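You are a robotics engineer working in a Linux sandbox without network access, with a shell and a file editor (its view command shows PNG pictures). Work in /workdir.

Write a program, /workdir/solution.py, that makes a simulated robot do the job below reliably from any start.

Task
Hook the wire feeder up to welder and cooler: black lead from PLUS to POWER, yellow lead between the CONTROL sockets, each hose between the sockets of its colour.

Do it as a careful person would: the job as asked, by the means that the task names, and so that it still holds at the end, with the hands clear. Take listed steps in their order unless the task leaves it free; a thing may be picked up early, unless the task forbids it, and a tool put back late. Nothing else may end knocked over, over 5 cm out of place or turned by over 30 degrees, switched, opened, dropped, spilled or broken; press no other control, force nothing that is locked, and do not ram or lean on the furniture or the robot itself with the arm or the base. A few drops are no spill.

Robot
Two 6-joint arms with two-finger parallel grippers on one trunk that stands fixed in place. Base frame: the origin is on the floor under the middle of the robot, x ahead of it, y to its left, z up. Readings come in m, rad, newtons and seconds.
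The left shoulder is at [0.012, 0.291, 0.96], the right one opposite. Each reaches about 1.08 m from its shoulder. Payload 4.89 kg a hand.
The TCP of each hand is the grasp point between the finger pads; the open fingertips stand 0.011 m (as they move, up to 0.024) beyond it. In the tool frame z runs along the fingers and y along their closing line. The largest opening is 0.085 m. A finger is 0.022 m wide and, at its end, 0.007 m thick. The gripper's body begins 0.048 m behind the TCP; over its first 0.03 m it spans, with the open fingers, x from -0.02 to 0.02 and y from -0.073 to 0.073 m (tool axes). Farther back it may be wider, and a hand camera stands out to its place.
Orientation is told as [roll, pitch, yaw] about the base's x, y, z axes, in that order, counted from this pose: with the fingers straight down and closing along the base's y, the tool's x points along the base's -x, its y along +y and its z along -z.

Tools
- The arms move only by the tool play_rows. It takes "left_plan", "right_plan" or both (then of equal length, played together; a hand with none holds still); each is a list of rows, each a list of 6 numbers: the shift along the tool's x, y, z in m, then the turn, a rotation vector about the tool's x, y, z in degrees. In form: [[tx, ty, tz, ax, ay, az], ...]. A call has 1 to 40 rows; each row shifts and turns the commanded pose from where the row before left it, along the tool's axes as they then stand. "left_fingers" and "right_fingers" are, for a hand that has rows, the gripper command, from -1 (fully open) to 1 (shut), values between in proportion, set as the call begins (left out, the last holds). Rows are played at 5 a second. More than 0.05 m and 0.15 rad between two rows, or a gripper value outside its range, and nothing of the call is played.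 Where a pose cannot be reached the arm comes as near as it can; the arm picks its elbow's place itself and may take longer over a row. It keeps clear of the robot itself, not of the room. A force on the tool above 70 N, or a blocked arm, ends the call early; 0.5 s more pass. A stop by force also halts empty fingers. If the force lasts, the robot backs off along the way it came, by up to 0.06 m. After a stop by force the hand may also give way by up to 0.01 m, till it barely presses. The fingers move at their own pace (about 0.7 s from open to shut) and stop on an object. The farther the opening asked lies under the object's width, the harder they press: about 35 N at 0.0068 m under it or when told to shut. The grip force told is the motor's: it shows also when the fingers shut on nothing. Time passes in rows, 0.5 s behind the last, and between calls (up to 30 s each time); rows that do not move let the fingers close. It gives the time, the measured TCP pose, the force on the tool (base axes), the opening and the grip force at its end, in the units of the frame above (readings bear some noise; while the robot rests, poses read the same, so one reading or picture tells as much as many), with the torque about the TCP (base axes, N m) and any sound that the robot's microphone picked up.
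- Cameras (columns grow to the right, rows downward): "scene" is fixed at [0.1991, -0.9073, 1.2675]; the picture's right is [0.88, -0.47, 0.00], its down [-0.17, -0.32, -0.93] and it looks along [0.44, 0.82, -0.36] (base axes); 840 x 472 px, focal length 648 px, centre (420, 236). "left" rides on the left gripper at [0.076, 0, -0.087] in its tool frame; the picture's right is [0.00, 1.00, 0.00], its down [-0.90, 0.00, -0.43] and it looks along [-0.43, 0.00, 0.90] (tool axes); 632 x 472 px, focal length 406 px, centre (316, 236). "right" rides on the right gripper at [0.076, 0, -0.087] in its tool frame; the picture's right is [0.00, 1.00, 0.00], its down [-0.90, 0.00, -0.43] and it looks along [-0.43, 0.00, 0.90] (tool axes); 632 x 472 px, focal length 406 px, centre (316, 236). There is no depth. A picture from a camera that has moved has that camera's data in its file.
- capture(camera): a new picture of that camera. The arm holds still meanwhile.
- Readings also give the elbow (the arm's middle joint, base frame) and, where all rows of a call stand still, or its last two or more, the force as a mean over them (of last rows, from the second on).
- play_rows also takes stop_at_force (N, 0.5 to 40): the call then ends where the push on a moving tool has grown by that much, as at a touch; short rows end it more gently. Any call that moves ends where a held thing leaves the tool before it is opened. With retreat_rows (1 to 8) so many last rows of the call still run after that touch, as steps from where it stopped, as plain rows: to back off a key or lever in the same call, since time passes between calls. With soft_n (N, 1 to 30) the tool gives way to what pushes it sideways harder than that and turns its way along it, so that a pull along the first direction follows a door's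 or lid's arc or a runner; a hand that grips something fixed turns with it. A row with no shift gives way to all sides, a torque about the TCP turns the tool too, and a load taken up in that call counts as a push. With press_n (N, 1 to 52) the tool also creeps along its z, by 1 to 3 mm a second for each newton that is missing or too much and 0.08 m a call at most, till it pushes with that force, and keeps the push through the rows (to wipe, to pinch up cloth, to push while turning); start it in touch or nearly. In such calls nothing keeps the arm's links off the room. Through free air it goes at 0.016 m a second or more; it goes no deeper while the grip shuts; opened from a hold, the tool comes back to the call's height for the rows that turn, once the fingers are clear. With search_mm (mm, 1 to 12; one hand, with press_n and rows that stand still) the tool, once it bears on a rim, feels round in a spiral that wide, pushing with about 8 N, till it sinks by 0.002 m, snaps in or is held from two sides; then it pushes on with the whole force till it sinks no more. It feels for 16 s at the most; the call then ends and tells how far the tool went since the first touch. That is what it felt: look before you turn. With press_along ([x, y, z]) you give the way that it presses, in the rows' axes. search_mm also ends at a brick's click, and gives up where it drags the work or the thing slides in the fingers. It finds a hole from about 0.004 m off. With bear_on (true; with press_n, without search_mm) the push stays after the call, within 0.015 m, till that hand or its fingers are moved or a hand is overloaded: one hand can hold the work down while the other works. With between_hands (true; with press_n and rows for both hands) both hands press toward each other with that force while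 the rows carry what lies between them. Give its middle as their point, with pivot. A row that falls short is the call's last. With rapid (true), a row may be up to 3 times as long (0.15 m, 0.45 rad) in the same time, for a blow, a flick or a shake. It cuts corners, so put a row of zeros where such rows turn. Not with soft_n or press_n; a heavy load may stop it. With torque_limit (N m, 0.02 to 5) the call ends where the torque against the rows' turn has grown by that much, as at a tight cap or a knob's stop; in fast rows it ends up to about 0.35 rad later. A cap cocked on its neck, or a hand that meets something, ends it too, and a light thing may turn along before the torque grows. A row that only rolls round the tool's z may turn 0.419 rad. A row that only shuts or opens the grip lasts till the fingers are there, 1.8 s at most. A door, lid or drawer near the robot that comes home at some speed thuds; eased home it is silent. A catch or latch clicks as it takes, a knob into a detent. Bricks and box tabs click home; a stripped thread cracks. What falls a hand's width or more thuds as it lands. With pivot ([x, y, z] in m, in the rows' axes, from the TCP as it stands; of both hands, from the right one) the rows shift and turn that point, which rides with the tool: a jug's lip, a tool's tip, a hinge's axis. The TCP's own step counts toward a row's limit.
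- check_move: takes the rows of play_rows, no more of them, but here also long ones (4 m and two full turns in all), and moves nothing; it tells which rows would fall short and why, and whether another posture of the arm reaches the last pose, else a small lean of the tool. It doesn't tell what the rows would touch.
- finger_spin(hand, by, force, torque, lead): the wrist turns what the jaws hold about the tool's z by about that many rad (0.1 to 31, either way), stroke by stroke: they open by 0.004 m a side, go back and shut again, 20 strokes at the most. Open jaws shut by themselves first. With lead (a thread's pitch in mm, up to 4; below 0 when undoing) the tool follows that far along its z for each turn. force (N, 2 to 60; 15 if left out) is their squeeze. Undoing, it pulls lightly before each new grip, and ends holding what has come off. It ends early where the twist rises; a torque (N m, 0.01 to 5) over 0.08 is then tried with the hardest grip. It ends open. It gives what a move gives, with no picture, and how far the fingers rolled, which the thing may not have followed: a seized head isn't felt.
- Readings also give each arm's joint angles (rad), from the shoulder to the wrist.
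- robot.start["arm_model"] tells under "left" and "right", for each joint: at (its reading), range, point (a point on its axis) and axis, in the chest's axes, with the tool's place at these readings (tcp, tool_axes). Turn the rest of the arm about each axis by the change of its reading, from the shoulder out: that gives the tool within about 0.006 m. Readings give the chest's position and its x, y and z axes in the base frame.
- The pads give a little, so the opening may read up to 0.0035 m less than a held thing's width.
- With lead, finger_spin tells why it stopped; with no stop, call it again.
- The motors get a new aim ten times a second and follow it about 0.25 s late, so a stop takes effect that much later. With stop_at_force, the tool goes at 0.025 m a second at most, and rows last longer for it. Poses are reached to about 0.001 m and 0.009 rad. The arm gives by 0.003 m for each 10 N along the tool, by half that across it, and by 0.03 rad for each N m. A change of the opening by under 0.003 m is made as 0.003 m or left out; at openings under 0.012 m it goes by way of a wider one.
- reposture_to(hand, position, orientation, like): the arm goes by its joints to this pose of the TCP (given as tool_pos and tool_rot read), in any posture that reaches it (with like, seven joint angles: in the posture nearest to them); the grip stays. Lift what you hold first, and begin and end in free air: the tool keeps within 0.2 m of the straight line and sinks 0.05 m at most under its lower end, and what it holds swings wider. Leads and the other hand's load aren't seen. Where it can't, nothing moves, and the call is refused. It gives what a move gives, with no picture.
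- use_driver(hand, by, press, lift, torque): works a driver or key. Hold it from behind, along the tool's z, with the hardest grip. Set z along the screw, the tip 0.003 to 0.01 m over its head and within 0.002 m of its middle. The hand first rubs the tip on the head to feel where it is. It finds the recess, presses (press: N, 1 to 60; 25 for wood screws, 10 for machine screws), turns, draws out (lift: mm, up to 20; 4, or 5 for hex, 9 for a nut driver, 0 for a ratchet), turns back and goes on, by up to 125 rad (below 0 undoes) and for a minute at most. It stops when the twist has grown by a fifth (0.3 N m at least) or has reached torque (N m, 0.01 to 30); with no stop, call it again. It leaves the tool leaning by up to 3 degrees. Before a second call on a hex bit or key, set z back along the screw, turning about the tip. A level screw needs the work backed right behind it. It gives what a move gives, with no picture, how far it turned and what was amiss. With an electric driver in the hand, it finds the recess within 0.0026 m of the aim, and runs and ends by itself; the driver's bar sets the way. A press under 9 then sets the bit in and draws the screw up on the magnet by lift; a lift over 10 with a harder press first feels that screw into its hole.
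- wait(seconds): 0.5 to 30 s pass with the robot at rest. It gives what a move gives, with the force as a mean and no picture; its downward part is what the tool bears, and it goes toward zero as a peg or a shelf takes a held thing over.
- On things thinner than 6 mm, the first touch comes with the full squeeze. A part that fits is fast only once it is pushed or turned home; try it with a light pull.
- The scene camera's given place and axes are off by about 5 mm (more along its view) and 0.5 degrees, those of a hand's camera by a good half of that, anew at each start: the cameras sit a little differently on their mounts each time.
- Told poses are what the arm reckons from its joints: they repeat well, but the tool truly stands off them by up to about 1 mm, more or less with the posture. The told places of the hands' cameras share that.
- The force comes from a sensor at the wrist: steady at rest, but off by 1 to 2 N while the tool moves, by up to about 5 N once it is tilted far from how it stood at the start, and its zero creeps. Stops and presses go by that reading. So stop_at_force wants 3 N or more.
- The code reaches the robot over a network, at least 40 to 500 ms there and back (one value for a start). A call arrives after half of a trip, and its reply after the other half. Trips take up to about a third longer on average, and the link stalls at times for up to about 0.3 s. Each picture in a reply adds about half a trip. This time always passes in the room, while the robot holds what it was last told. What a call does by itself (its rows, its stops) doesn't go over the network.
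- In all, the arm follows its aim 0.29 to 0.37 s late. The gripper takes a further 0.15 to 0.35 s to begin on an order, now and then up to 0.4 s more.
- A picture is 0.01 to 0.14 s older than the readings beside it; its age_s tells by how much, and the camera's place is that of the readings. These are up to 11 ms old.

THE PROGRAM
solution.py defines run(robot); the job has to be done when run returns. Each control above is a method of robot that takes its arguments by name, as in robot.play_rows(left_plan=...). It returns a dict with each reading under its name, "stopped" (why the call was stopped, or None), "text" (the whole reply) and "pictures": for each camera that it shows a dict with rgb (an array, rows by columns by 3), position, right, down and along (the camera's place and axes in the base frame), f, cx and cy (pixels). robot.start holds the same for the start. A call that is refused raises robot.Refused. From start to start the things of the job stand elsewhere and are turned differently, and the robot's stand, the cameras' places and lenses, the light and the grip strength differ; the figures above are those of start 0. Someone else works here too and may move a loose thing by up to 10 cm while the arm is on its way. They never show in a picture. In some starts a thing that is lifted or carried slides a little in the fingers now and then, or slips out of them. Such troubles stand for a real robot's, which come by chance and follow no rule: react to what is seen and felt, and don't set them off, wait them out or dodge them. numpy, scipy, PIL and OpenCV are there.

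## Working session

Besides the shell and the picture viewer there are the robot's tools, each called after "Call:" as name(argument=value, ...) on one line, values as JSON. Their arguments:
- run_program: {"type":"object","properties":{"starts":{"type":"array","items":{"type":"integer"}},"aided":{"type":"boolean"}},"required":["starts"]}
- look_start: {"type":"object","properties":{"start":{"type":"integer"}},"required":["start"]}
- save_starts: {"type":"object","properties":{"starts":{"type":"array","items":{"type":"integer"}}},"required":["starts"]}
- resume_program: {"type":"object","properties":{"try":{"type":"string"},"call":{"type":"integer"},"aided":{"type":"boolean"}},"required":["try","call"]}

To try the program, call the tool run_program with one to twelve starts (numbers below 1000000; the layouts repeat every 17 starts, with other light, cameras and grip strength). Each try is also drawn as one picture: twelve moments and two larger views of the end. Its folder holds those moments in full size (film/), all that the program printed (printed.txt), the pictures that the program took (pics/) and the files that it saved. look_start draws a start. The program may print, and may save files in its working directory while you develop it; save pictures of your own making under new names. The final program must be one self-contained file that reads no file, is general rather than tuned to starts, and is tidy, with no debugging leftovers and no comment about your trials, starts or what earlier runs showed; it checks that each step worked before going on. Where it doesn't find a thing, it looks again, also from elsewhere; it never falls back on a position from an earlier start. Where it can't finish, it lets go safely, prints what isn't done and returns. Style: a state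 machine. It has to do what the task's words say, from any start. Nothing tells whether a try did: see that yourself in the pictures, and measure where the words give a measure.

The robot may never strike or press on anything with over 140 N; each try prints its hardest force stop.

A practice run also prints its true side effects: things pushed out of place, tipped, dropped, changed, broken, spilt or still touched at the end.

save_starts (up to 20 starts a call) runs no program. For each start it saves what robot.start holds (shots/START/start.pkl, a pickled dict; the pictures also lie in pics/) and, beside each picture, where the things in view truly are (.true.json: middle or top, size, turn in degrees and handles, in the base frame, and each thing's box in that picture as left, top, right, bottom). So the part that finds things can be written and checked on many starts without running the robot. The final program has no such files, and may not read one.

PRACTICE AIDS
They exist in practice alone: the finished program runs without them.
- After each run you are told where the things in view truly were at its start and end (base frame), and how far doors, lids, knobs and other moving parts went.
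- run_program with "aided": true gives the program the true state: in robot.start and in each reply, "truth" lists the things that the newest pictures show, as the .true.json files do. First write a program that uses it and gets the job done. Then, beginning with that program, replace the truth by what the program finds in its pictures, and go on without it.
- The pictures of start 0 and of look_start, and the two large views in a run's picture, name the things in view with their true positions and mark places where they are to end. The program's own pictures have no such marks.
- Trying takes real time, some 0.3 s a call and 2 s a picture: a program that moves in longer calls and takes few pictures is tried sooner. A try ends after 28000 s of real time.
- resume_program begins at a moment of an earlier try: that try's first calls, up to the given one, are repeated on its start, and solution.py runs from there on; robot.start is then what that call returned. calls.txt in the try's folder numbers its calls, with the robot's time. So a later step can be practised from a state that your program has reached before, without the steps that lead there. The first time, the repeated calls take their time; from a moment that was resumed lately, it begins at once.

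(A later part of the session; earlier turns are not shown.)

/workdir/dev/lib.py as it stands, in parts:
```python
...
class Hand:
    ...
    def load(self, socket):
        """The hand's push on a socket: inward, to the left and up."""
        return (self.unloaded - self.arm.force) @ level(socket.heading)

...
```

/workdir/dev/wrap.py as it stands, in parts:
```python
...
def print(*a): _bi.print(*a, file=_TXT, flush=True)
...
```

```bash
cd /workdir && ls runs | tail -14 && grep -n -v "push\|touch\|opening\|locate" runs/020_start58/log.txt | awk 'NR>60' | cut -c1-190 | head -110
```

```text
018_start46
019_start46
020_start53
020_start54
020_start56
020_start58
020_start59
020_start61
020_start62
020_start63
020_start64
020_start65
020_start66
020_start67
119:   [207] search red sc 1.00 at [-168, -96, 8] f.OUT h -35 p 0 ; red sc 0.97 at [-124, 152, 8] f.OUT h 19 p 0 
120:   [207] pair_up feeder OUT; red sc 0.97 at [-124, 152, 8] f.OUT h 19 p 0 
121:   [211] likeness 1.0 red sc 1.00 at [-129, 145, 16] f.OUT h 20 p 1 
122:   [211] plug_grip grip open 28 lean 29 clutter 0.50
123:[211] t=388 find -> FOLLOW
124:   [215] cable grip open 13 lean 22 clutter 0.02 50.4
126:[221] t=407 follow -> SLIDE
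127:[223] t=412 slide -> GRIP
129:[224] t=414 take -> CARRY
130:   [224] away 6.5 -160.5
131:[227] t=425 carry -> AIM
132:   [228] hold sc 0.52 d [0.3, -0.4, -0.0] dp -1.1  sc 0.72 d [4.6, -0.3, -1.1] dp -4.2 
133:   [228] roll [44.4, 28.1, 0.0] 0.2 [57.5, 34.5, 12.7]
134:[233] t=434 aim -> INSERT
135:   [235] stop: stopped in row 3 (right hand): the force on the tool changed by as muc heard: None 
138:   [238] stop: stopped in row 3 (right hand): it sank and bears again, or is held fro heard: None 
139:   [239] search -2.4 [-0.6, -0.2, 0.9]
143:red hose: the pin did not go in
144:[243] t=458 insert -> CARRY
145:   [243] away 1.0 -133.5
146:[245] t=463 carry -> AIM
147:   [246] hold sc 0.52 d [0.4, 0.3, -0.0] dp -0.6  sc 0.68 d [6.3, 0.4, -1.6] dp -3.6 
148:   [246] roll [44.4, 28.1, 0.0] 0.5 [57.5, 34.5, 12.7]
149:[249] t=470 aim -> INSERT
150:   [251] stop: stopped in row 4 (right hand): the force on the tool changed by as muc heard: None 
152:   [253] stop: stopped in row 3 (right hand): it sank and bears again, or is held fro heard: None 
153:   [254] search -2.0 [-0.1, 0.2, 0.2]
157:   [258] stop: None heard: snap 
161:[262] t=500 insert -> CHOOSE
165:   [269] search red sc 1.00 at [-91, 26, 8] c.RETURN h -20 p -0 
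166:   [269] pair_up cooler RETURN; red sc 1.00 at [-91, 26, 8] c.RETURN h -20 p -0 
167:   [273] likeness 1.0 red sc 1.00 at [-91, 25, 8] c.RETURN h -20 p 0 
168:   [273] plug_grip grip open 28 lean 18 clutter 0.00
169:[273] t=516 find -> DESCEND
171:[281] t=530 descend -> GRIP
173:[282] t=532 take -> CARRY
174:   [282] away 1.0 169.6
175:[284] t=538 carry -> AIM
176:   [285] hold sc 0.95 d [-0.0, 0.1, -0.4] dp -0.3  sc 1.00 d [1.9, 0.2, -1.8] dp 1.8 
177:   [285] roll [40.4, 18.3, 0.0] 0.6 [55.2, 32.2, 10.4]
178:[290] t=548 aim -> INSERT
186:   [300] stop: None heard: snap 
190:[304] t=576 insert -> CHOOSE
194:   [311] search blue sc 0.97 at [-27, 11, 8] f.IN h -45 p -0 ; blue sc 0.90 at [-129, -78, 8] f.IN h -51 p -0 
195:   [311] pair_up feeder IN; blue sc 0.97 at [-27, 11, 8] f.IN h -45 p -0 
196:   [315] likeness 1.0 blue sc 1.00 at [-27, 11, 8] f.IN h -44 p -0 
197:   [315] plug_grip None
198:[315] t=594 find -> FOLLOW
199:   [319] cable grip open 13 lean 6 clutter 0.01 148.5
201:[327] t=615 follow -> DRAG
203:   [328] drag 0.0 [-27.4, 10.5] [-110.0, -130.0, 0.0] 491.3
204:   [330] stop: stopped in row 10 (right hand): the force on the tool changed by as mu heard: None 
205:   [333] hooked [2.3, 2.4, -0.4] 120.7
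206:blue hose: the plug had to be drawn out
207:[335] t=636 drag -> CHOOSE
211:   [342] search blue sc 0.99 at [-142, 55, 8] c.SUPPLY h -40 p -0 ; blue sc 0.87 at [-40, 6, 8] f.IN h -42 p -0 
212:   [342] pair_up feeder IN; blue sc 0.87 at [-40, 6, 8] f.IN h -42 p -0 
213:   [346] likeness 1.0 blue sc 1.00 at [-41, 5, 8] f.IN h -41 p -0 
214:   [346] plug_grip grip open 28 lean 28 clutter 1.00
215:[346] t=657 find -> FOLLOW
216:   [350] cable grip open 13 lean 6 clutter 0.03 45.7
218:[358] t=678 follow -> DRAG
220:   [359] drag 1000.0 [-41.1, 4.4] [-90.0, -40.0, 0.0] 403.8
221:blue hose: the plug had to be drawn out
222:[364] t=698 drag -> CHOOSE
223:   [365] stop: None heard: thud 
227:   [377] search blue sc 1.00 at [-155, -18, 8] f.IN h -58 p -0 
228:   [377] pair_up feeder IN; blue sc 1.00 at [-155, -18, 8] f.IN h -58 p -0 
229:   [381] likeness 1.0 blue sc 1.00 at [-155, -18, 8] f.IN h -58 p -0 
230:   [381] plug_grip grip open 28 lean 18 clutter 0.00
231:[381] t=727 find -> DESCEND
233:[389] t=741 descend -> GRIP
235:[390] t=743 take -> CARRY
236:   [390] away 0.0 -166.4
237:[392] t=750 carry -> AIM
238:   [393] hold sc 0.97 d [0.4, -0.2, 0.4] dp 0.9  sc 1.00 d [2.0, -0.2, -0.8] dp 3.6 
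239:   [393] roll [44.4, 18.2, 0.0] 0.5 [55.0, 32.0, 10.2]
240:[398] t=760 aim -> INSERT
248:   [408] stop: None heard: snap 
251:[411] t=786 insert -> CHOOSE
255:   [424] search blue sc 0.61 at [-317, -80, 8] c.SUPPLY h 5 p 0 
256:   [424] pair_up cooler SUPPLY; blue sc 0.61 at [-317, -80, 8] c.SUPPLY h 5 p 0 
257:   [428] likeness 0.16087303 blue sc 0.00 at [-343, -68, 50] c.SUPPLY h 20 p 18 
258:blue hose: nothing lies where a plug seemed to
259:[428] t=815 find -> CHOOSE
263:   [441] search blue sc 0.55 at [-101, 76, 8] f.IN h 123 p 0 
264:   [441] pair_up cooler SUPPLY; blue sc 0.55 at [-101, 76, 8] f.IN h 123 p 0 
265:   [446] likeness -0.08302566 blue sc 0.32 at [-111, 52, 38] f.IN h 135 p 3 
266:blue hose: nothing lies where a plug seemed to
267:[446] t=859 find -> CHOOSE
271:   [459] search blue sc 0.55 at [-319, -30, 8] c.SUPPLY h 5 p 0 
272:   [459] pair_up cooler SUPPLY; blue sc 0.55 at [-319, -30, 8] c.SUPPLY h 5 p 0 
273:   [463] likeness 0.0 blue sc 0.00 at [-348, -9, 66] c.SUPPLY h -12 p 19 
274:blue hose: nothing lies where a plug seemed to
275:[463] t=890 find -> CHOOSE
279:   [476] search blue sc 0.58 at [-312, 105, 8] f.IN h -0 p 0 
280:   [476] pair_up cooler SUPPLY; blue sc 0.58 at [-312, 105, 8] f.IN h -0 p 0 
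281:   [480] likeness -0.2074074 blue sc 0.06 at [-310, 97, 8] f.IN h -6 p 0 
282:blue hose: nothing lies where a plug seemed to
283:[480] t=920 find -> CHOOSE
287:   [493] search blue sc 0.51 at [-155, 112, 8] f.IN h -11 p 0 
288:   [493] pair_up cooler SUPPLY; blue sc 0.51 at [-155, 112, 8] f.IN h -11 p 0 
289:   [497] likeness 0.104104094 blue sc 0.06 at [-158, 113, 8] f.IN h -17 p 0 
290:blue hose: nothing lies where a plug seemed to
291:[497] t=950 find -> CHOOSE
295:   [510] search blue sc 0.53 at [-310, 155, 8] f.IN h -0 p 0 
296:   [510] pair_up cooler SUPPLY; blue sc 0.53 at [-310, 155, 8] f.IN h -0 p 0 
297:   [514] likeness 0.024691356 blue sc 0.00 at [-312, 155, 8] f.IN h -2 p -0 
298:blue hose: nothing lies where a plug seemed to
299:[514] t=979 find -> CHOOSE
```

View /workdir/runs/020_start58/film.png

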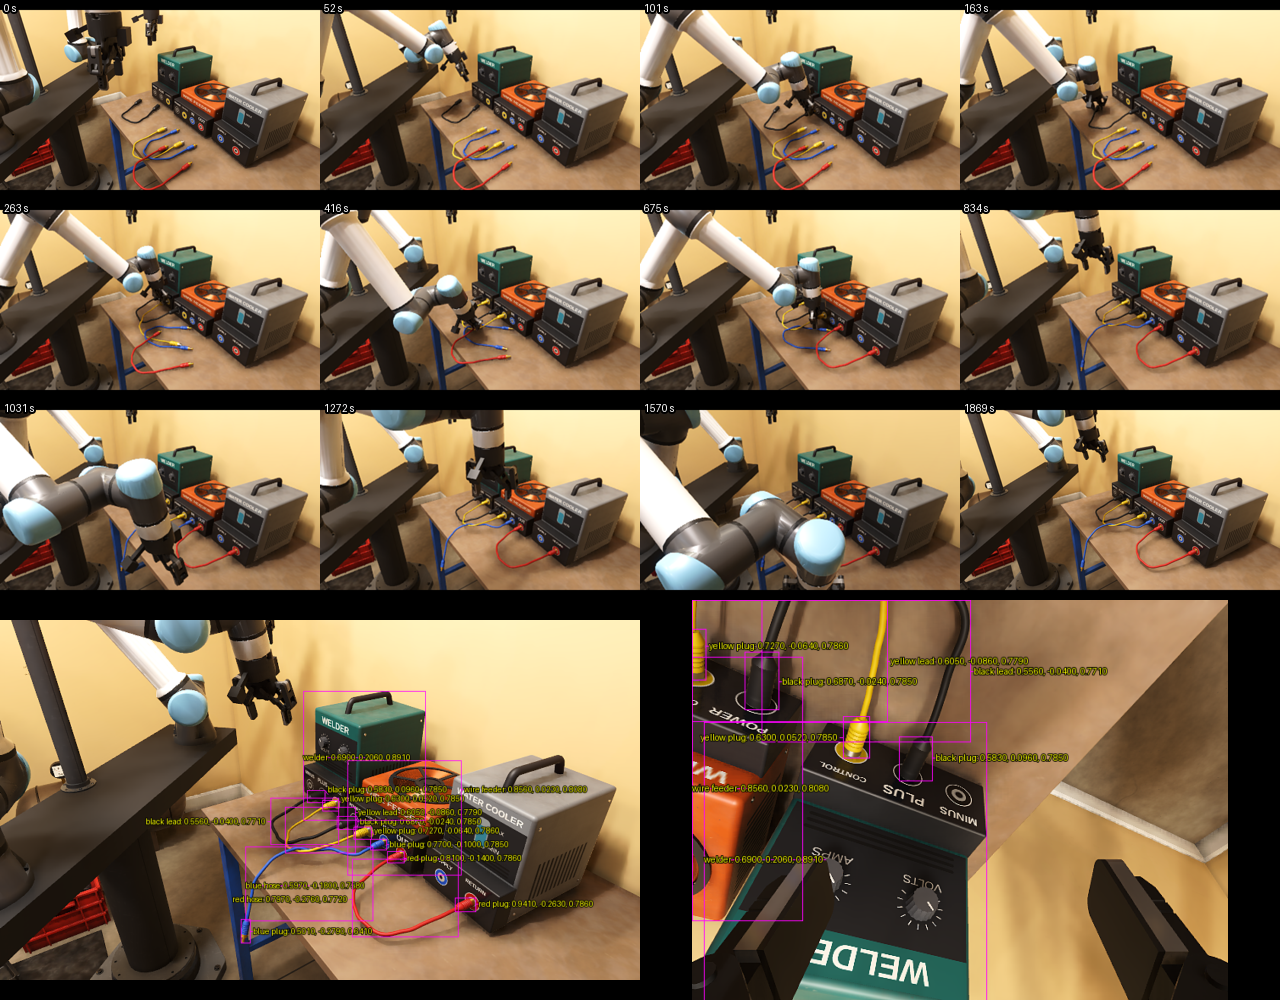

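```bash
cd /workdir && cat dev/show.py; python3 - <<'E'
import pickle
L=pickle.load(open('runs/020_start58/log.pkl','rb'))
print([(e['n'],e['state']) for e in L if 300<e['n']<430])
E
sed -n 325,368p runs/020_start58/calls.txt | cut -c1-150
```

```text
exec(open('dev/tools.py').read())
# show.py run:n run:n ... (the pictures at or just before those calls; top 330 rows)
ims=[];cache={}
for a in sys.argv[1:]:
    run,n=a.split(':'); L=cache.setdefault(run,load(run)); e=[e for e in L if e['n']<=int(n)][-1]
    im=np.ascontiguousarray(np.clip(255*(pic(e)['rgb'][:400]/255)**0.8,0,255).astype(np.uint8)); cv2.putText(im,f"{run[4:]} {e['n']}",(5,395),0,0.6,(0,255,0),2); ims.append(cv2.resize(im,None,fx=0.7,fy=0.7,interpolation=cv2.INTER_AREA))
sheet(ims,3)
[(307, 'locate'), (309, 'locate'), (311, 'find'), (313, 'find'), (315, 'find'), (317, 'follow'), (319, 'follow'), (338, 'locate'), (340, 'locate'), (342, 'find'), (344, 'find'), (346, 'find'), (348, 'follow'), (350, 'follow'), (367, 'locate'), (369, 'locate'), (371, 'find'), (373, 'find'), (375, 'find'), (377, 'find'), (379, 'find'), (381, 'find'), (393, 'aim'), (414, 'locate'), (416, 'locate'), (418, 'find'), (420, 'find'), (422, 'find'), (424, 'find'), (426, 'find'), (428, 'find')]
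325 611.8 s play_rows
326 614.3 s play_rows
327 615.2 s play_rows
328 617.2 s play_rows
329 619.4 s play_rows
330 622.0 s play_rows
331 623.9 s play_rows
332 626.6 s play_rows
333 628.9 s play_rows
334 630.7 s play_rows
335 636.5 s play_rows
336 638.9 s play_rows
337 641.0 s play_rows
338 641.1 s capture
339 644.0 s play_rows
340 644.0 s capture
341 646.7 s play_rows
342 646.8 s capture
343 650.5 s play_rows
344 650.5 s capture
345 656.9 s play_rows
346 656.9 s capture
347 660.1 s play_rows
348 660.2 s capture
349 662.6 s play_rows
350 662.7 s capture
351 665.5 s play_rows
352 668.4 s play_rows
353 669.5 s play_rows
354 670.7 s play_rows
355 671.8 s play_rows
356 674.5 s play_rows
357 677.2 s play_rows
358 678.2 s play_rows
359 679.9 s play_rows
360 682.1 s play_rows
361 687.6 s play_rows
362 689.6 s play_rows
363 691.3 s play_rows
364 698.1 s play_rows
365 700.2 s play_rows
366 702.4 s play_rows
367 702.5 s capture
368 705.5 s play_rows
```

```bash
cd /workdir && python3 dev/show.py 020_start58:311 020_start58:319 020_start58:342 020_start58:348 020_start58:350 020_start58:371 020_start58:373 020_start58:377 020_start58:418
```

```text
(no output)
```

View /workdir/view/a.png

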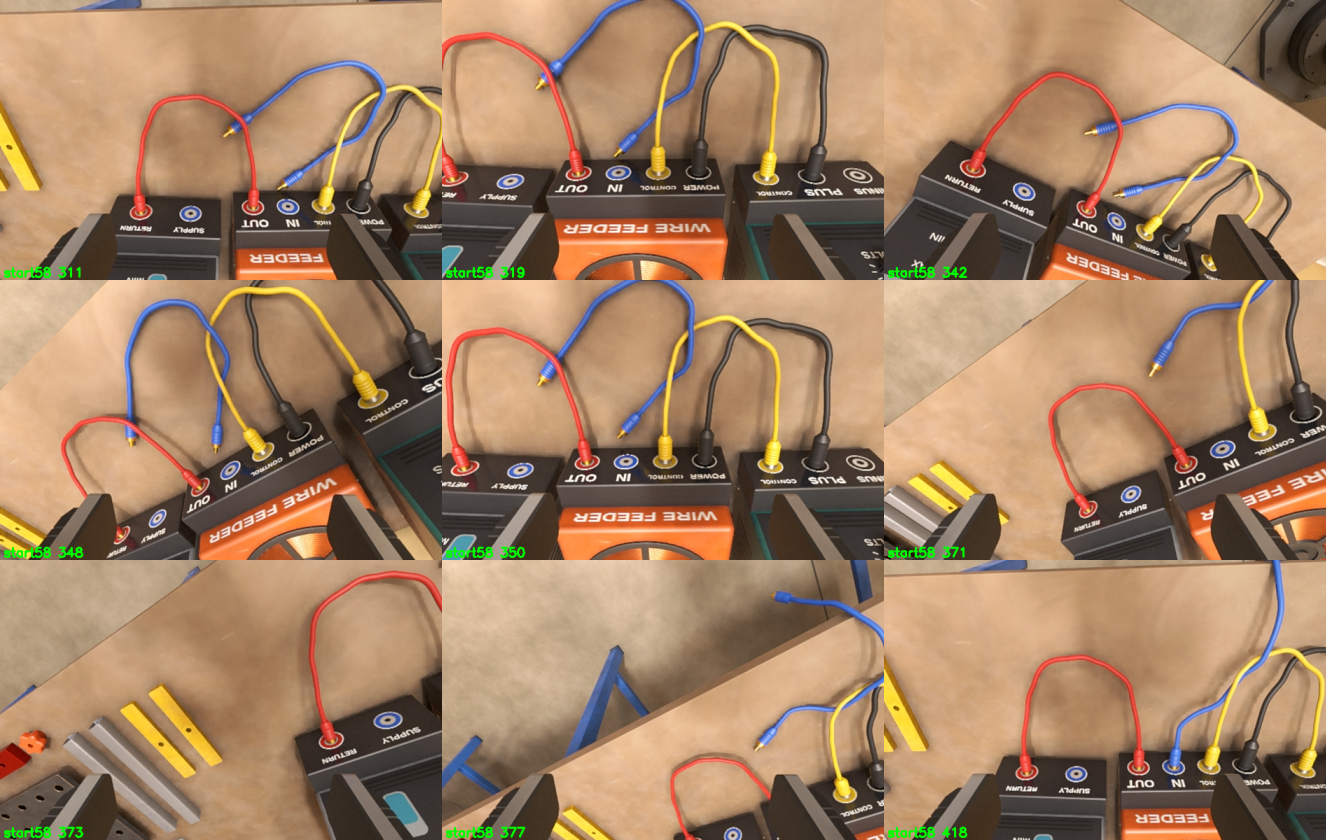

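```bash
cd /workdir && cat src/c_plugs.py
```

```text
# ---------------------------------------------------------------- seeing leads

@dataclass(frozen=True)
class Shape:
    """A plug's profile; lengths are counted back from the tip of its pin."""
    pin: float                # where the pin ends and the body begins
    front: float              # where the coloured sleeve begins
    shoulder: float           # where the sleeve starts to taper
    length: float
    radius: float
    neck: float               # radius at the taper's end
    cable: float              # radius of the cable
    grip: float               # best place for the pads


HOSE = Shape(0.014, 0.021, 0.044, 0.052, 0.0078, 0.0049, 0.0035, 0.032)
SHAPES = {"black": Shape(0.013, 0.0145, 0.056, 0.064, 0.0100, 0.0050, 0.0040, 0.036),
          "yellow": Shape(0.010, 0.017, 0.0445, 0.052, 0.0093, 0.0043, 0.0030, 0.030),
          "blue": HOSE, "red": HOSE}
FINGER_ROW = 278              # the hand's own fingers show below this picture row


@dataclass
class Plug:
    colour: str
    middle: np.ndarray        # the point of its axis at shape.grip
    heading: float
    pitch: float = 0.0        # above zero with the pin raised
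    score: float = 0.0

    @property
    def shape(self):
        return SHAPES[self.colour]

    @property
    def axes(self):
        return level(self.heading, self.pitch)

    @property
    def pose(self):
        return Pose(self.middle, self.axes)

    def at(self, station):
        return self.middle + np.multiply.outer(self.shape.grip - np.asarray(station), self.axes[:, 0])

    def overlaps(self, other):
        forward, left, _ = self.pose.local(other.middle)
        return abs(forward) < 0.035 and abs(left) < 1.4 * self.shape.radius

    def moved(self, change):
        """Shifted forward, left and up, and turned in heading and pitch."""
        shift = change[0] * ahead(self.heading) + change[1] * leftward(self.heading) + change[2] * UP
        return replace(self, middle=self.middle + shift, heading=self.heading + change[3], pitch=self.pitch + change[4])


def disc(radius):
    size = 2 * max(1, int(round(radius))) + 1
    return cv2.getStructuringElement(cv2.MORPH_ELLIPSE, (size, size))


class BenchView(View):
    """A view of the bench that tells, pixel by pixel, which lead it shows."""

    def __init__(self, picture, mount, bench_z, solids=()):
        super().__init__(picture, mount)
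        self.bench_z = bench_z
        self.backdrop = np.ones(self.rgb.shape[:2], np.uint8)     # where no solid shows
        for corners in solids:
            self.hide(corners)
        self.open = self.backdrop.copy()
        self.open[FINGER_ROW:] = 0
        smooth = cv2.GaussianBlur(self.rgb, (0, 0), 0.7)
        red, green, blue = cv2.split(smooth)
        top = smooth.max(2) + 10
        greenish, warm = (green - (red + blue) / 2) / top, (red - blue) / top
        bench = (self.open > 0) & (abs(greenish) < 0.05) & (warm > 0.15) & (top > 70)
        self.dull = np.zeros_like(warm)       # dark and less warm than most of the bench: black, or deep shadow
        if bench.sum() > 500:
            greenish -= np.median(greenish[bench])
            self.dull = cv2.dilate(ramp(red / np.median(red[bench]), 0.6, 0.45)
                                   * ramp(np.median(warm[bench]) - warm, 0, 0.07), disc(1))
        unblue = ramp(blue / (green + 1), 0.33, 0.22) * ramp(greenish, -0.01, 0.03) * ramp(top, 50, 70)
        self.leads = {"yellow": np.maximum(ramp(greenish, 0.04, 0.10), unblue),
                      "red": ramp(-greenish, 0.11, 0.19) * (warm > 0),
                      "blue": ramp(-warm, 0.05, 0.2)}
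        self.leads["black"] = self.blackness(red, blue)
        self.things = np.maximum.reduce(list(self.leads.values()))
        self.edges = {"yellow": 2.2 * (green - (red + blue) / 2), "red": red - 1.4 * green,
                      "blue": blue - 0.5 * red - 0.3 * green,
                      "black": -22 * np.sqrt(np.maximum(red - 0.5 * blue, 1)),
                      "brass": 250 * (red - 2 * blue) / (red + 30)}

    def hide(self, corners):
        corners = corners[self.depth(corners) > 0.02]
        if len(corners) >= 3:
            outline = cv2.convexHull(np.clip(self.project(corners), -5000, 5000).astype(np.int32))
            cv2.fillConvexPoly(self.backdrop, outline, 0)

    def blackness(self, red, blue):
        """Black is darker and less warm than the bench beside it; a shadow is darker but warmer."""
        reach = self.depth(self.on_plane(self.centre * [1, 0.6], self.bench_z * UP, UP))
        kernel = disc(0.008 * self.f / max(reach, 0.12))
        coloured = np.maximum.reduce(list(self.leads.values()))
        coloured = cv2.dilate(coloured, disc(1.5))

        def beside(channel):
            small = cv2.resize(channel * (1 - coloured), None, fx=0.5, fy=0.5, interpolation=cv2.INTER_AREA)
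            return cv2.resize(cv2.morphologyEx(small, cv2.MORPH_CLOSE, kernel), channel.shape[::-1])

        bench_red, bench_blue = beside(red), beside(blue)
        darker = ramp((red - 0.5 * blue + 5) / (np.maximum(bench_red - 0.5 * bench_blue, 0) + 5), 0.72, 0.55)
        cooler = cv2.GaussianBlur((bench_red - bench_blue) / (bench_red + 1) - (red - blue) / (red + 1), (0, 0), 0.8)
        return darker * ramp(cooler, -0.03, 0.05) * (1 - coloured)

    def sees(self, pixels):
        return self.shows(pixels, 1) & (sample(self.open, pixels) > 0)

    def thing_at(self, points, but=None):
        pixels = self.project(points)
        high = points[..., 2] > self.bench_z + 0.022
        things = np.maximum(sample(self.things, pixels), sample(self.dull, pixels) * high)
        if but:
            things *= 1 - sample(cv2.dilate(self.leads[but], disc(2)), pixels)
        return np.where(self.sees(pixels), things, np.inf)

    def lead_at(self, colour, points, unseen):
        pixels = self.project(points)
        return np.where(self.sees(pixels), sample(self.leads[colour], pixels), unseen)

    def lead_share(self, colour, points, unseen):
        """The share of these points that show a lead; those behind other leads count for little."""
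        pixels = self.project(points)
        covered = (sample(self.things - self.leads[colour], pixels) * self.sees(pixels)).mean(-1)
        return self.lead_at(colour, points, unseen).mean(-1) / (1 - 0.75 * covered)


def plug_scores(view, colour, middles, forwards):
    """How much like a plug each middle with each forward direction looks, 1 at best."""
    shape = SHAPES[colour]
    middles, forwards = middles[:, None, None], forwards[None, :, None]
    across = unit(np.cross(forwards, middles - view.place))

    def points(stations, offsets):
        station, offset = grid(stations, offsets).T[..., None]
        return middles + (shape.grip - station) * forwards + offset * across

    sleeve, r = np.linspace(shape.front + 0.002, shape.shoulder - 0.001, 5), shape.radius
    tail = shape.length + np.array([0.004, 0.010, 0.016])
    body = np.minimum(*(view.lead_share(colour, points(sleeve, [side * r, 0]), 0.4) for side in (-0.72, 0.72)))
    cable = view.lead_share(colour, points(tail, [0]), 0.5)
    flanks, nose, neck = (view.lead_at(colour, points(stations, [-offset, offset]), 0.3).mean(-1)
                          for stations, offset in ((sleeve, r + 0.0035), ([shape.front - 0.011], 0.8 * r),
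                                                   (tail + 0.004, 0.9 * r)))
    return (body - 0.7 * flanks - 0.4 * nose + 0.35 * cable - 0.4 * neck) / 1.35


def plug_likeness(view, plug):
    return plug_scores(view, plug.colour, plug.middle[None], plug.axes.T[:1])[0, 0]


def spot_plugs(view, colour):
    """Likely plugs of one colour, placed as if they lay on the bench, the best first."""
    shape = SHAPES[colour]
    rows, columns = np.nonzero((view.leads[colour] * view.open)[::2, ::2] > 0.5)
    middles = view.on_plane(2.0 * np.column_stack([columns, rows]), (view.bench_z + shape.radius) * UP, UP)
    middles = middles[(view.depth(middles) > 0.05) & (view.depth(middles) < 0.7)]
    middles = middles[np.unique(np.round(middles[:, :2] / 0.002), axis=0, return_index=True)[1]]
    around = np.pad(CIRCLE[::5], ((0, 0), (0, 1))) * shape.radius
    filled, wider = (view.lead_share(colour, middles[:, None] + k * around, 0.35) for k in (0.75, 1.8))
    order = np.argsort(0.5 * wider - filled)[:900]
    middles = middles[order[filled[order] > 0.5]]
    forwards = np.array([ahead(heading) for heading in np.arange(0, 360, 7.5) * DEG])
    scores, plugs = plug_scores(view, colour, middles, forwards), []
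    for k in np.argsort(-scores.max(1)):
        if scores[k].max() < 0.4 or len(plugs) == 6:
            break
        if all(length(middles[k] - plug.middle) > 0.02 for plug in plugs):
            plugs.append(Plug(colour, middles[k], bearing(forwards[scores[k].argmax()]), 0.0, scores[k].max()))
    return plugs


def outline_of(view, plug, rims, count):
    """Points on the outline of a turned part with these rims (station, radius), in the plug's axes,
    their pixels and the outline's normals."""
    local = np.concatenate([np.column_stack([np.full(len(CIRCLE), plug.shape.grip - s), CIRCLE * r]) for s, r in rims])
    pose = plug.pose
    pixels = view.project(pose.points(local))
    hull = cv2.convexHull(pixels.astype(np.float32), returnPoints=False)[:, 0]
    hull = np.r_[hull, hull[0]]
    run = np.r_[0, np.cumsum(length(np.diff(pixels[hull], axis=0)))]
    steps = np.linspace(0, run[-1], count, endpoint=False)
    points = np.column_stack([np.interp(steps, run, local[hull, k]) for k in range(3)])
    flat = view.project(pose.points(points))
    normals = unit(np.roll(flat, -1, 0) - np.roll(flat, 1, 0) + 1e-9)[:, ::-1] * [1, -1]
    return points, flat, normals * np.sign(((flat - flat.mean(0)) * normals).sum(1))[:, None]


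def visible_outlines(view, plug):
    """The parts of a plug's outline that should show as edges, each with the image to seek them in."""
    shape, scale = plug.shape, view.f / max(view.depth(plug.middle), 0.05)
    rims = [(shape.front, shape.radius), (shape.shoulder, shape.radius), (shape.length, shape.neck)]
    sleeve = outline_of(view, plug, rims, 90)
    cable = view.project(plug.at(shape.length + np.arange(0, 0.014, 0.001)))
    keep = cKDTree(cable).query(sleeve[1])[0] > (shape.cable + 0.0015) * scale
    if plug.colour != "black":
        return [(view.edges[plug.colour], *(part[keep] for part in sleeve))]
    # Black merges with its own shadow underneath and with the machines and fingers behind it.
    keep &= (sleeve[0][:, 2] > -0.35 * shape.radius) | (plug.middle[2] > view.bench_z + 0.06)
    keep &= sample(view.backdrop, sleeve[1] + 3 * sleeve[2]) > 0
    pin = outline_of(view, plug, [(0, 0.003), (0.002, 0.0045), (shape.pin, 0.0045)], 45)
    clear = np.array([cv2.pointPolygonTest(sleeve[1].astype(np.float32), tuple(pixel), True) < -1 for pixel in pin[1]])
    clear &= sample(view.backdrop, pin[1]) > 0
    return [(view.edges["black"], *(part[keep] for part in sleeve)),
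            (view.edges["brass"], *(part[clear] for part in pin))]


def trace_outline(view, plug, reach):
    """Outline points, their normals, the edges found along these within `reach`, and their weights."""
    span = np.clip(reach * view.f / view.depth(plug.middle), 2, 25)
    offsets, traces = np.arange(-span - 2, span + 2, 0.2), []
    for image, points, flat, normals in visible_outlines(view, plug):
        values = sample(image, flat[:, None] + normals[:, None] * offsets[:, None])
        fall = -gaussian_filter1d(values, 4, axis=1, order=1, mode="nearest") / 0.2
        best = (fall * np.exp(-0.5 * (offsets / span) ** 2)).argmax(1)
        strength = fall[np.arange(len(best)), best]
        weights = ramp(strength, 1, 12) * (view.shows(flat, 3) & (strength > 3) & (abs(offsets[best]) < span))
        traces.append((points, normals, flat + normals * offsets[best][:, None], weights))
    return [np.concatenate(column) for column in zip(*traces)]


def fit_plug(views, plug, spread, reaches=(0.005, 0.003, 0.0015, 0.001)):
    """Fits a plug's outline in all views. `spread` is how far it may differ from `plug`, in the
    terms of Plug.moved. The score is the share of the outline that matches, in the worst view."""
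    def misses(p):
        pose = plug.moved(p).pose
        return [((view.project(pose.points(points)) - found) * normals).sum(1) + p[5]
                for view, (points, normals, found, _) in zip(views, traces)]

    def residuals(p):
        return np.concatenate([miss * trace[3] for miss, trace in zip(misses(p), traces)] + [2.0 * p / spread])

    def soft_edges(squares):
        """A Cauchy loss for the edges, a plain one for the expected pose."""
        grown = 1 + squares
        loss = np.array([np.log(grown), 1 / grown, -1 / grown ** 2])
        loss[:, -6:] = [squares[-6:], np.ones(6), np.zeros(6)]
        return loss

    spread, p = np.r_[spread, 0.3], np.zeros(6)
    for reach in reaches:
        traces = [trace_outline(view, plug.moved(p), reach) for view in views]
        p = least_squares(residuals, p, loss=soft_edges, f_scale=max(0.6, reach * 700), x_scale=spread, max_nfev=15).x
    share = min(((abs(miss) < 1.2) & (trace[3] > 0)).sum() / max(len(miss), 15)
                for miss, trace in zip(misses(p), traces))
    return replace(plug.moved(p), score=share)


ON_BENCH = np.array([0.01, 0.01, 0.0002, 20 * DEG, 0.5 * DEG])
ANYWHERE = np.array([0.01, 0.01, 0.008, 20 * DEG, 15 * DEG])
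UNMOVED = np.array([0.001, 0.003, 0.001, 1 * DEG, 2 * DEG])
IN_HAND = np.array([0.006, 0.002, 0.004, 1 * DEG, 12 * DEG])
IN_SOCKET = np.array([0.004, 0.003, 0.003, 5 * DEG, 5 * DEG])


def find_plugs(view, colour):
    """What may be loose plugs of one colour in a view."""
    fits = [fit_plug([view], guess, ON_BENCH) for guess in spot_plugs(view, colour)]
    return [replace(plug, score=(plug_likeness(view, plug) + plug.score) / 2) for plug in fits]


def triangulate(first, second, guess):
    """Where a plug that the first view shows is along its line of sight: a stiff cable may hold it off the bench."""
    ray = unit(first.place - guess.middle)
    middles = guess.middle + np.arange(0, 0.066, 0.003)[:, None] * ray / ray[2]
    forwards = unit(guess.axes[:, 0] + np.linspace(-0.6, 0.6, 9)[:, None] * ray)
    scores = plug_scores(second, guess.colour, middles, forwards)
    k, j = np.unravel_index(scores.argmax(), scores.shape)
    raised = Plug(guess.colour, middles[k], bearing(forwards[j]), np.arcsin(forwards[j, 2]))
    return max((fit_plug([first, second], start, ANYWHERE) for start in (guess, raised)), key=lambda plug: plug.score)


def settle_plug(views, plug):
    """The closest fit of a plug, laid flat on the bench where the views bear that out."""
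    plug = fit_plug(views, plug, ANYWHERE)
    resting = views[0].bench_z + plug.shape.radius
    if max(plug.at([plug.shape.front, plug.shape.shoulder])[:, 2]) < resting + 0.002:
        flat = replace(plug, middle=np.r_[plug.middle[:2], resting], pitch=0.0)
        return fit_plug(views, flat, ON_BENCH, (0.002, 0.001))
    return plug


def trace_cable(view, plug):
    """Places and headings (toward the plug) along its cable, 1 cm apart, where it shows: of many smooth
    lines, the one that keeps best to the cable. It may pass under other leads."""
    lead = (view.leads[plug.colour] > 0.4).astype(np.uint8)
    ridge = ramp(cv2.distanceTransform(lead, cv2.DIST_L2, 3), 0, 3) * view.open
    reward = np.maximum(ridge, 0.4 * view.things * view.open)
    places = np.array([[np.r_[plug.at(plug.shape.length)[:2], view.bench_z + plug.shape.cable]]])
    headings, scores = np.array([[plug.heading]]), np.zeros(1)
    for _ in range(20):
        line, turn = grid(range(len(scores)), np.arange(-28, 29, 4) * DEG).T
        line = line.astype(int)
        heading = headings[line, -1] + turn
        place = places[line, -1] - 0.01 * np.column_stack([np.cos(heading), np.sin(heading), 0 * heading])
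        score = scores[line] + sample(reward, view.project(place)) - 2 * turn ** 2
        keep = np.argsort(-score)
        cells = np.round(np.c_[place / 0.001, heading / 0.1])[keep]
        keep = keep[np.sort(np.unique(cells, axis=0, return_index=True)[1])[:300]]
        places, headings = np.hstack([places[line], place[:, None]])[keep], np.c_[headings[line], heading][keep]
        scores = score[keep]
    pixels = view.project(places[0])
    shows = view.sees(pixels) & (sample(ridge, pixels) > 0.5)
    return [(places[0, k], headings[0, k:k + 2].mean()) for k in np.flatnonzero(shows) if k >= 2]


def occupied(views, points, but=None):
    """How sure it is that a lead is at each point: no view may show it free. What no view shows counts
    as occupied, unless the question is for the leads of other colours than `but`."""
    least = np.min([view.thing_at(points, but) for view in views], 0)
    return np.where(least == np.inf, but is None, least)
```

```bash
cd /workdir && cat src/a_head.py src/d_arm.py src/e_room.py; cat dev/tools.py dev/resume.py
```

```text
"""Hook the wire feeder up to the welder and the water cooler.

The right hand does the work and sees with its own camera; the left hand is parked.
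A state machine (class Job) surveys the sockets, then, plug by plug, finds, grips,
carries and pushes home, and at last inspects every socket. Units are m, rad and N.
"""
from dataclasses import dataclass, replace
from enum import Enum, auto
from itertools import combinations, product

import cv2
import numpy as np
from scipy.ndimage import gaussian_filter1d, map_coordinates
from scipy.optimize import least_squares
from scipy.spatial import cKDTree
from scipy.spatial.transform import Rotation

UP = np.array([0.0, 0.0, 1.0])
DEG = np.pi / 180


# ---------------------------------------------------------------- geometry

def ahead(heading):
    return np.array([np.cos(heading), np.sin(heading), 0.0])


def leftward(heading):
    return np.array([-np.sin(heading), np.cos(heading), 0.0])


def bearing(vector):
    return float(np.arctan2(vector[1], vector[0]))


def wrap(angle):
    return (angle + np.pi) % (2 * np.pi) - np.pi


def length(vector):
    return np.linalg.norm(vector, axis=-1)


def unit(vector):
    return vector / length(vector)[..., None]


def ramp(value, zero, one):
    return np.clip((value - zero) / (one - zero), 0, 1)


def grid(*axes):
    """All combinations of the values given for each coordinate, one a row."""
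    return np.array(list(product(*axes)), float)


def spin(rotation_vector):
    return Rotation.from_rotvec(rotation_vector).as_matrix()


def turn_between(a, b):
    """The rotation vector, in a's axes, that takes orientation a to b."""
    return Rotation.from_matrix(a.T @ b).as_rotvec()


FINGERS_DOWN = np.diag([-1.0, 1.0, -1.0])


def facing(heading, lean, roll=0.0):
    """Tool axes with the camera behind and the fingers slanting down and forward."""
    return Rotation.from_euler("ZXY", [heading, roll, -lean]).as_matrix() @ FINGERS_DOWN


def level(heading, pitch=0.0):
    """Axes that point forward, to the left and up; a pitch above zero raises the front."""
    return Rotation.from_euler("ZY", [heading, -pitch]).as_matrix()


@dataclass(frozen=True)
class Pose:
    place: np.ndarray
    axes: np.ndarray

    def __matmul__(self, other):
        return Pose(self.points(other.place), self.axes @ other.axes)

    @property
    def inverse(self):
        return Pose(-self.place @ self.axes, self.axes.T)

    @property
    def angles(self):
        """Heading, lean and roll of a tool, as `facing` takes them."""
        heading, roll, tilt = Rotation.from_matrix(self.axes @ FINGERS_DOWN).as_euler("ZXY")
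        return np.array([heading, -tilt, roll])

    def points(self, local):
        return self.place + local @ self.axes.T

    def local(self, points):
        return (points - self.place) @ self.axes

    def shifted(self, shift):
        return Pose(self.place + shift, self.axes)

    def backed(self, distance):
        return self.shifted(-distance * self.axes[:, 2])

    def rolled(self, line, angle):
        """Turned about the forward axis of the pose `line`."""
        return line @ Pose(np.zeros(3), spin([angle, 0, 0])) @ line.inverse @ self

    def toward(self, other, share):
        return Pose(self.place + share * (other.place - self.place),
                    facing(*(self.angles + share * (other.angles - self.angles))))


@dataclass(frozen=True)
class Box:
    frame: Pose
    low: tuple
    high: tuple

    @property
    def corners(self):
        return self.frame.points(grid(*zip(self.low, self.high)))

    def distance(self, points):
        local = self.frame.local(points)
        beyond = np.maximum(self.low - local, local - self.high)
        return length(np.maximum(beyond, 0)) + np.minimum(beyond.max(-1), 0)


class View:
    """A picture with its camera; `mount` corrects the told place and axes."""

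    def __init__(self, picture, mount):
        self.rgb = np.asarray(picture["rgb"], np.float32)
        axes = np.array([picture["right"], picture["down"], picture["along"]], float).T
        self.told = Pose(np.array(picture["position"], float), Rotation.from_matrix(axes).as_matrix())
        self.f = float(picture["f"])
        self.centre = np.array([picture["cx"], picture["cy"]], float) - 0.5
        self.camera = self.told @ mount
        self.place = self.camera.place

    def project(self, points):
        local = self.camera.local(points)
        return self.f * local[..., :2] / np.maximum(local[..., 2:], 1e-3) + self.centre

    def rays(self, pixels):
        flat = (np.asarray(pixels, float) - self.centre) / self.f
        return np.concatenate([flat, np.ones_like(flat[..., :1])], -1) @ self.camera.axes.T

    def on_plane(self, pixels, point, normal):
        rays = self.rays(pixels)
        return self.place + rays * ((point - self.place) @ normal / (rays @ normal))[..., None]

    def depth(self, points):
        return self.camera.local(points)[..., 2]

    def shows(self, pixels, border=0):
        height, width = self.rgb.shape[:2]
        u, v = pixels[..., 0], pixels[..., 1]
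        return (u >= border) & (v >= border) & (u <= width - 1 - border) & (v <= height - 1 - border)


def sample(image, pixels):
    """Bilinear look-up in a one-channel image."""
    return map_coordinates(image, [pixels[..., 1], pixels[..., 0]], order=1, mode="nearest")


# ---------------------------------------------------------------- the arm

WIDEST = 0.085
PAD = 0.011                   # half the width of a finger
LEAN = 18 * DEG               # keeps the gripper's body off the machines' upper faces
CAMERA = np.array([0.076, 0.0, -0.087])
CAMERA_DIP = 64.6 * DEG       # below the horizon, with the fingers straight down


def fingertip(opening):
    """How far the fingertips stand beyond the TCP."""
    return np.interp(opening, [0.016, 0.025, 0.035, 0.05, WIDEST], [0.0233, 0.0229, 0.022, 0.02, 0.011])


def lowest(opening, lean):
    """How far the lowest corner of a finger lies under the TCP."""
    return fingertip(opening) * np.cos(lean) + PAD * abs(np.sin(lean))


def hand_points(opening):
    """Points on the outside of the hand, its camera and the wrist, in the tool's axes."""
    tip, half = fingertip(opening), opening / 2
    sides = np.array([-1, 0, 1])
    heights, thick, wide = zip((-0.095, 0.02, 0.066), (-0.075, 0.02, 0.074), (-0.062, 0.02, 0.074),
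                               (tip - 0.051, 0.02, half + 0.033), (tip - 0.037, 0.014, half + 0.014),
                               (tip - 0.02, PAD, half + 0.011), (tip, PAD, half + 0.008))
    fingers = [grid(np.linspace(-1, 1, 5) * np.interp(z, heights, thick), sides * np.interp(z, heights, wide), [z])
               for z in np.linspace(heights[0], tip, 25)]
    front = grid([-0.053], np.linspace(-0.03, 0.03, 5), [-0.087, -0.105, -0.124])
    camera = grid([0.066, 0.098], np.linspace(-0.047, 0.047, 5), [-0.086, -0.118])
    wrist = [np.column_stack([CIRCLE[::3] * radius, np.full(20, z)]) for radius, z in (
        (0.038, -0.075), (0.038, -0.11), (0.042, -0.14), (0.05, -0.17), (0.06, -0.2), (0.07, -0.24), (0.07, -0.3))]
    return np.concatenate(fingers + [front, camera] + wrist)


class Arm:
    """One arm: its last readings, its moves and its reach."""

    def __init__(self, robot, side):
        self.robot, self.side = robot, side
        self.model = {key: np.array(value) for key, value in robot.start["arm_model"][side].items()}
        self.chest = Pose(np.array(robot.start["chest position"]), np.array(robot.start["chest axes"]).T)
        self.snaps = 0        # how often a latch has been heard
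        self.read(robot.start)

    def read(self, reply):
        def reading(name):
            return np.array(reply[f"{self.side}_{name}"], float)

        axes = Rotation.from_euler("xyz", reading("tool_rot")).as_matrix() @ FINGERS_DOWN
        self.pose = Pose(reading("tool_pos"), axes)
        self.force = reading("mean force" if f"{self.side}_mean force" in reply else "force")
        self.opening = float(reading("opening"))
        self.joints = reading("joint angles")
        self.stopped = reply["stopped"]
        self.snaps += "snap" in str(reply.get("heard", ""))

    def play(self, poses, opening=None, rest=0, **options):
        """Plays one row for each pose and `rest` still rows. False where the call was stopped."""
        rows = [[*last.local(pose.place).tolist(), *(turn_between(last.axes, pose.axes) / DEG).tolist()]
                for last, pose in zip([self.pose] + poses, poses)] + [[0.0] * 6] * rest
        if opening is not None:
            options[f"{self.side}_fingers"] = float(np.clip(1 - 2 * opening / WIDEST, -1, 1))
        for first in range(0, len(rows), 40):
            self.read(self.robot.play_rows(**{f"{self.side}_plan": rows[first:first + 40]}, **options))
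            if self.stopped:
                return False
        return True

    def line(self, goal, stride, **options):
        """Goes straight to `goal`, by `stride` a row at most."""
        turn = length(goal.angles - self.pose.angles)
        count = int(np.ceil(max(length(goal.place - self.pose.place) / stride, turn / min(0.13, 6 * stride), 1)))
        return self.play([self.pose.toward(goal, (k + 1) / count) for k in range(count)], **options)

    def nudge(self, shift, stride=0.003, **options):
        return self.line(self.pose.shifted(shift), stride, **options)

    def settle(self, goal):
        """Takes out what is left between the measured pose and `goal`."""
        for _ in range(3):
            if length(goal.place - self.pose.place) > 0.0004 or length(turn_between(goal.axes, self.pose.axes)) > 0.006:
                self.line(goal, 0.005, rest=1)

    def fingers(self, opening):
        return self.play([], opening, rest=3)

    def picture(self):
        return self.robot.capture(camera=self.side)["pictures"][self.side]

    def reaches(self, goal):
        """Whether the arm gets to `goal` from its posture, with its joints off their limits."""
        model, joints, goal = self.model, self.joints.copy(), self.chest.inverse @ goal
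        twist = wrap(self.pose.angles[0]) - (self.chest @ goal).angles[0]
        joints[-1] += twist
        for _ in range(40):
            link, screws = Pose(np.zeros(3), np.eye(3)), []
            for point, axis, angle in zip(model["point"], model["axis"], joints - model["at"]):
                screws.append((link.points(point), link.axes @ axis))
                turned = spin(axis * angle)
                link = link @ Pose(point - turned @ point, turned)
            tool = link @ Pose(model["tcp"], model["tool_axes"].T)
            miss = np.r_[goal.place - tool.place, 0.3 * tool.axes @ turn_between(tool.axes, goal.axes)]
            if length(miss) < 0.001:
                spare = np.minimum(joints - model["range"][:, 0], model["range"][:, 1] - joints)
                return bool((spare[length(model["axis"]) > 0] > 0.2).all())
            slopes = np.array([np.r_[np.cross(axis, tool.place - point), 0.3 * axis] for point, axis in screws])
            step = slopes @ np.linalg.solve(slopes.T @ slopes + 1e-4 * np.eye(6), miss)
            joints += step * min(1, 0.3 / abs(step).max())
        return False


class Room:
    """Knows where the bench and the machines are, and takes the hand round them."""

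    def __init__(self, arm, machines):
        self.arm, self.machines = arm, machines
        self.load = np.zeros((0, 3))          # points of what the hand holds, in the tool's axes
        self.sockets = []
        self.update()

    def update(self):
        machines = self.machines.values()
        self.boxes = [box for machine in machines for box in machine.boxes]
        self.heading = bearing(sum(ahead(machine.heading) for machine in machines))
        self.bench_z = np.mean([machine.centre[2] for machine in machines]) - SOCKET_HEIGHT

    @property
    def plug_boxes(self):
        """The plugs that are in their sockets, each with the stiff start of its cable."""
        return [Box(socket.pose, (socket.shape.pin - end, -radius, -radius), (0, radius, radius))
                for socket in self.sockets if socket.fill is not Fill.EMPTY
                for end, radius in ((socket.shape.length, socket.shape.radius),
                                    (socket.shape.length + 0.025, socket.shape.cable))]

    def gaps(self, poses, opening=None):
        """For each pose, the hand's distance from the machines and its height over the bench:
        of the hand as it is now, with its load, or else of the bare hand with that opening."""
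        local = hand_points(opening) if opening else np.concatenate([hand_points(self.arm.opening), self.load])
        points = np.array([pose.points(local) for pose in poses])
        return np.min([box.distance(points).min(1) for box in self.boxes], 0), points[..., 2].min(1) - self.bench_z

    def allows(self, pose, margin, opening=None):
        return self.gaps([pose], opening)[0][0] >= margin and self.arm.reaches(pose)

    def travel(self, goal, **options):
        """Takes the hand to `goal` by a way that keeps clear, more slowly where there is little room."""
        start, away = self.arm.pose, -ahead(self.heading)
        gaps, heights = self.gaps([start, goal])
        least_gap, least_height = min(0.02, gaps.min() - 0.002), min(0.065, heights.min() - 0.002)
        detours = [0.05 * away + 0.02 * UP, 0.1 * away + 0.04 * UP, 0.17 * away + 0.08 * UP, 0.1 * away + 0.25 * UP]
        routes = [[]] + [[start.shifted(d), goal.shifted(d)] for d in detours]
        for vias in routes:
            stops, poses = [start, *vias, goal], []
            for a, b in zip(stops, stops[1:]):
                count = int(np.ceil(max(length(b.place - a.place) / 0.006, length(b.angles - a.angles) / 0.025, 1)))
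                poses += [a.toward(b, (k + 1) / count) for k in range(count)]
            gaps, heights = self.gaps(poses)
            if gaps.min() >= least_gap and heights.min() >= least_height and all(map(self.arm.reaches, vias)):
                rows, k = [], 0
                while k < len(poses) - 1:
                    rows.append(poses[k])
                    k += int(np.clip(gaps[k:k + 10].min() / 0.01, 1, min(5, 1 + (len(poses) - k) // 3, k + 2)))
                return self.arm.play(rows + [goal], **options) and length(self.arm.pose.place - goal.place) < 0.01
        return False


def viewpoint(target, heading, dip, distance, lean):
    """The pose from which the camera sees `target` that far off, looking down by `dip`."""
    axes = facing(wrap(heading), lean)
    return Pose(target - distance * level(heading, -dip)[:, 0] - axes @ CAMERA, axes)


import pickle,sys,time,glob,os,subprocess
os.chdir('/workdir')
_s=''.join(open(f).read() for f in sorted(glob.glob('src/*.py'),key=lambda f:f.split('/')[-1].replace('b2_','b~').replace('e2_','e~')))
exec(_s)
np.set_printoptions(suppress=True,linewidth=200)
def load(run): return pickle.load(open(f'runs/{run}/log.pkl','rb'))
def pic(e):
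    p=dict(e['picture']); p['rgb']=cv2.imdecode(p['rgb'],1); return p
def machines(e): return {n:Machine(MODELS[n],[Ring(*r) for r in rs]) for n,rs in e['machines'].items()}
def bview(e,seated=False):
    solids=[b.corners for m in machines(e).values() for b in m.boxes]
    if seated:
        for n,c,ce,h,pl in e['plugged']:
            if pl: solids.append(Box(Pose(ce,level(h)),(-0.05,-0.009,-0.009),(0,0.009,0.009)).corners)
    return BenchView(pic(e),Pose(*e['mount']),e['bench'],solids)
def true_plugs(e,colour=None):
    out=[]
    for t in e['truth'] or []:
        if 'plug' in t['name'] and (colour is None or t['name'].startswith(colour)):
            c=t['name'].split()[0]; h=(t['yaw']+90)*DEG; p=(t.get('tilt',90)-90)*DEG
            out.append(Plug(c,np.array(t['centre'])+level(h,p)[:,0]*(SHAPES[c].length/2-SHAPES[c].grip),h,p))
    return out
def crop(im,c,r=70,z=3):
    im=np.clip(im,0,255).astype(np.uint8)
    if im.ndim==2: im=np.dstack([im]*3)
    M=np.array([[z,0,z*(r-c[0])],[0,z,z*(r-c[1])]],float)
    return cv2.warpAffine(im,M,(2*r*z,2*r*z),flags=cv2.INTER_CUBIC)
def draw(im,px,c,r=70,z=3,col=(0,255,0)):
    for p in px: cv2.circle(im,tuple(np.round((p-c+r)*z).astype(int).tolist()),1,col,-1)
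    return im
def sheet(ims,cols,out='view/a.png'):
    ims=[np.clip(i,0,255).astype(np.uint8) for i in ims]; ims=[np.dstack([i]*3) if i.ndim==2 else i for i in ims]
    while len(ims)%cols: ims.append(ims[0]*0)
    cv2.imwrite(out,np.vstack([np.hstack(ims[i:i+cols]) for i in range(0,len(ims),cols)])[...,::-1])
def note(*a): pass
# resume.py run call [statement]: dev build that goes on from CHOOSE with what that run knew at that call
import pickle,sys,subprocess,numpy as np
L=pickle.load(open(f'/workdir/runs/{sys.argv[1]}/log.pkl','rb')); e=[e for e in L if e['n']<=int(sys.argv[2])][-1]
M={n:[(c,p.tolist(),float(h)) for c,p,h in r] for n,r in e['machines'].items()}
S=[(n,c,p.tolist(),bool(f)) for n,c,p,h,f in e['plugged']]
code=f'''
_init0 = Job.__init__
def _init(j, robot):
    _init0(j, robot)
    M = {{n: Machine(MODELS[n], [Ring(c, np.array(p), h) for c, p, h in r]) for n, r in {M}.items()}}
    survey = Survey(); survey.mount = Pose(np.array({e['mount'][0].tolist()}), np.array({e['mount'][1].tolist()}))
    j.room = Room(j.arm, M); j.eyes, j.hand = Eyes(j.room, survey), Hand(j.room)
    S = []
    for n, c, p, f in {S}:
        m = M[n.split()[0]]
        S.append(Socket(n, c, m, int(np.argmin([length(r.centre - p) for r in m.rings])), Fill.HOME if f else Fill.EMPTY))
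    j.leads = [Lead(l[0], S[2 * k:2 * k + 2], []) for k, l in enumerate(LINKS)]
    j.room.sockets = j.sockets; j.state = State.CHOOSE; _S['job'] = j
    {sys.argv[3] if len(sys.argv)>3 else 'pass'}
Job.__init__ = _init
'''
subprocess.run(['python3','/workdir/dev/build.py',code])
```

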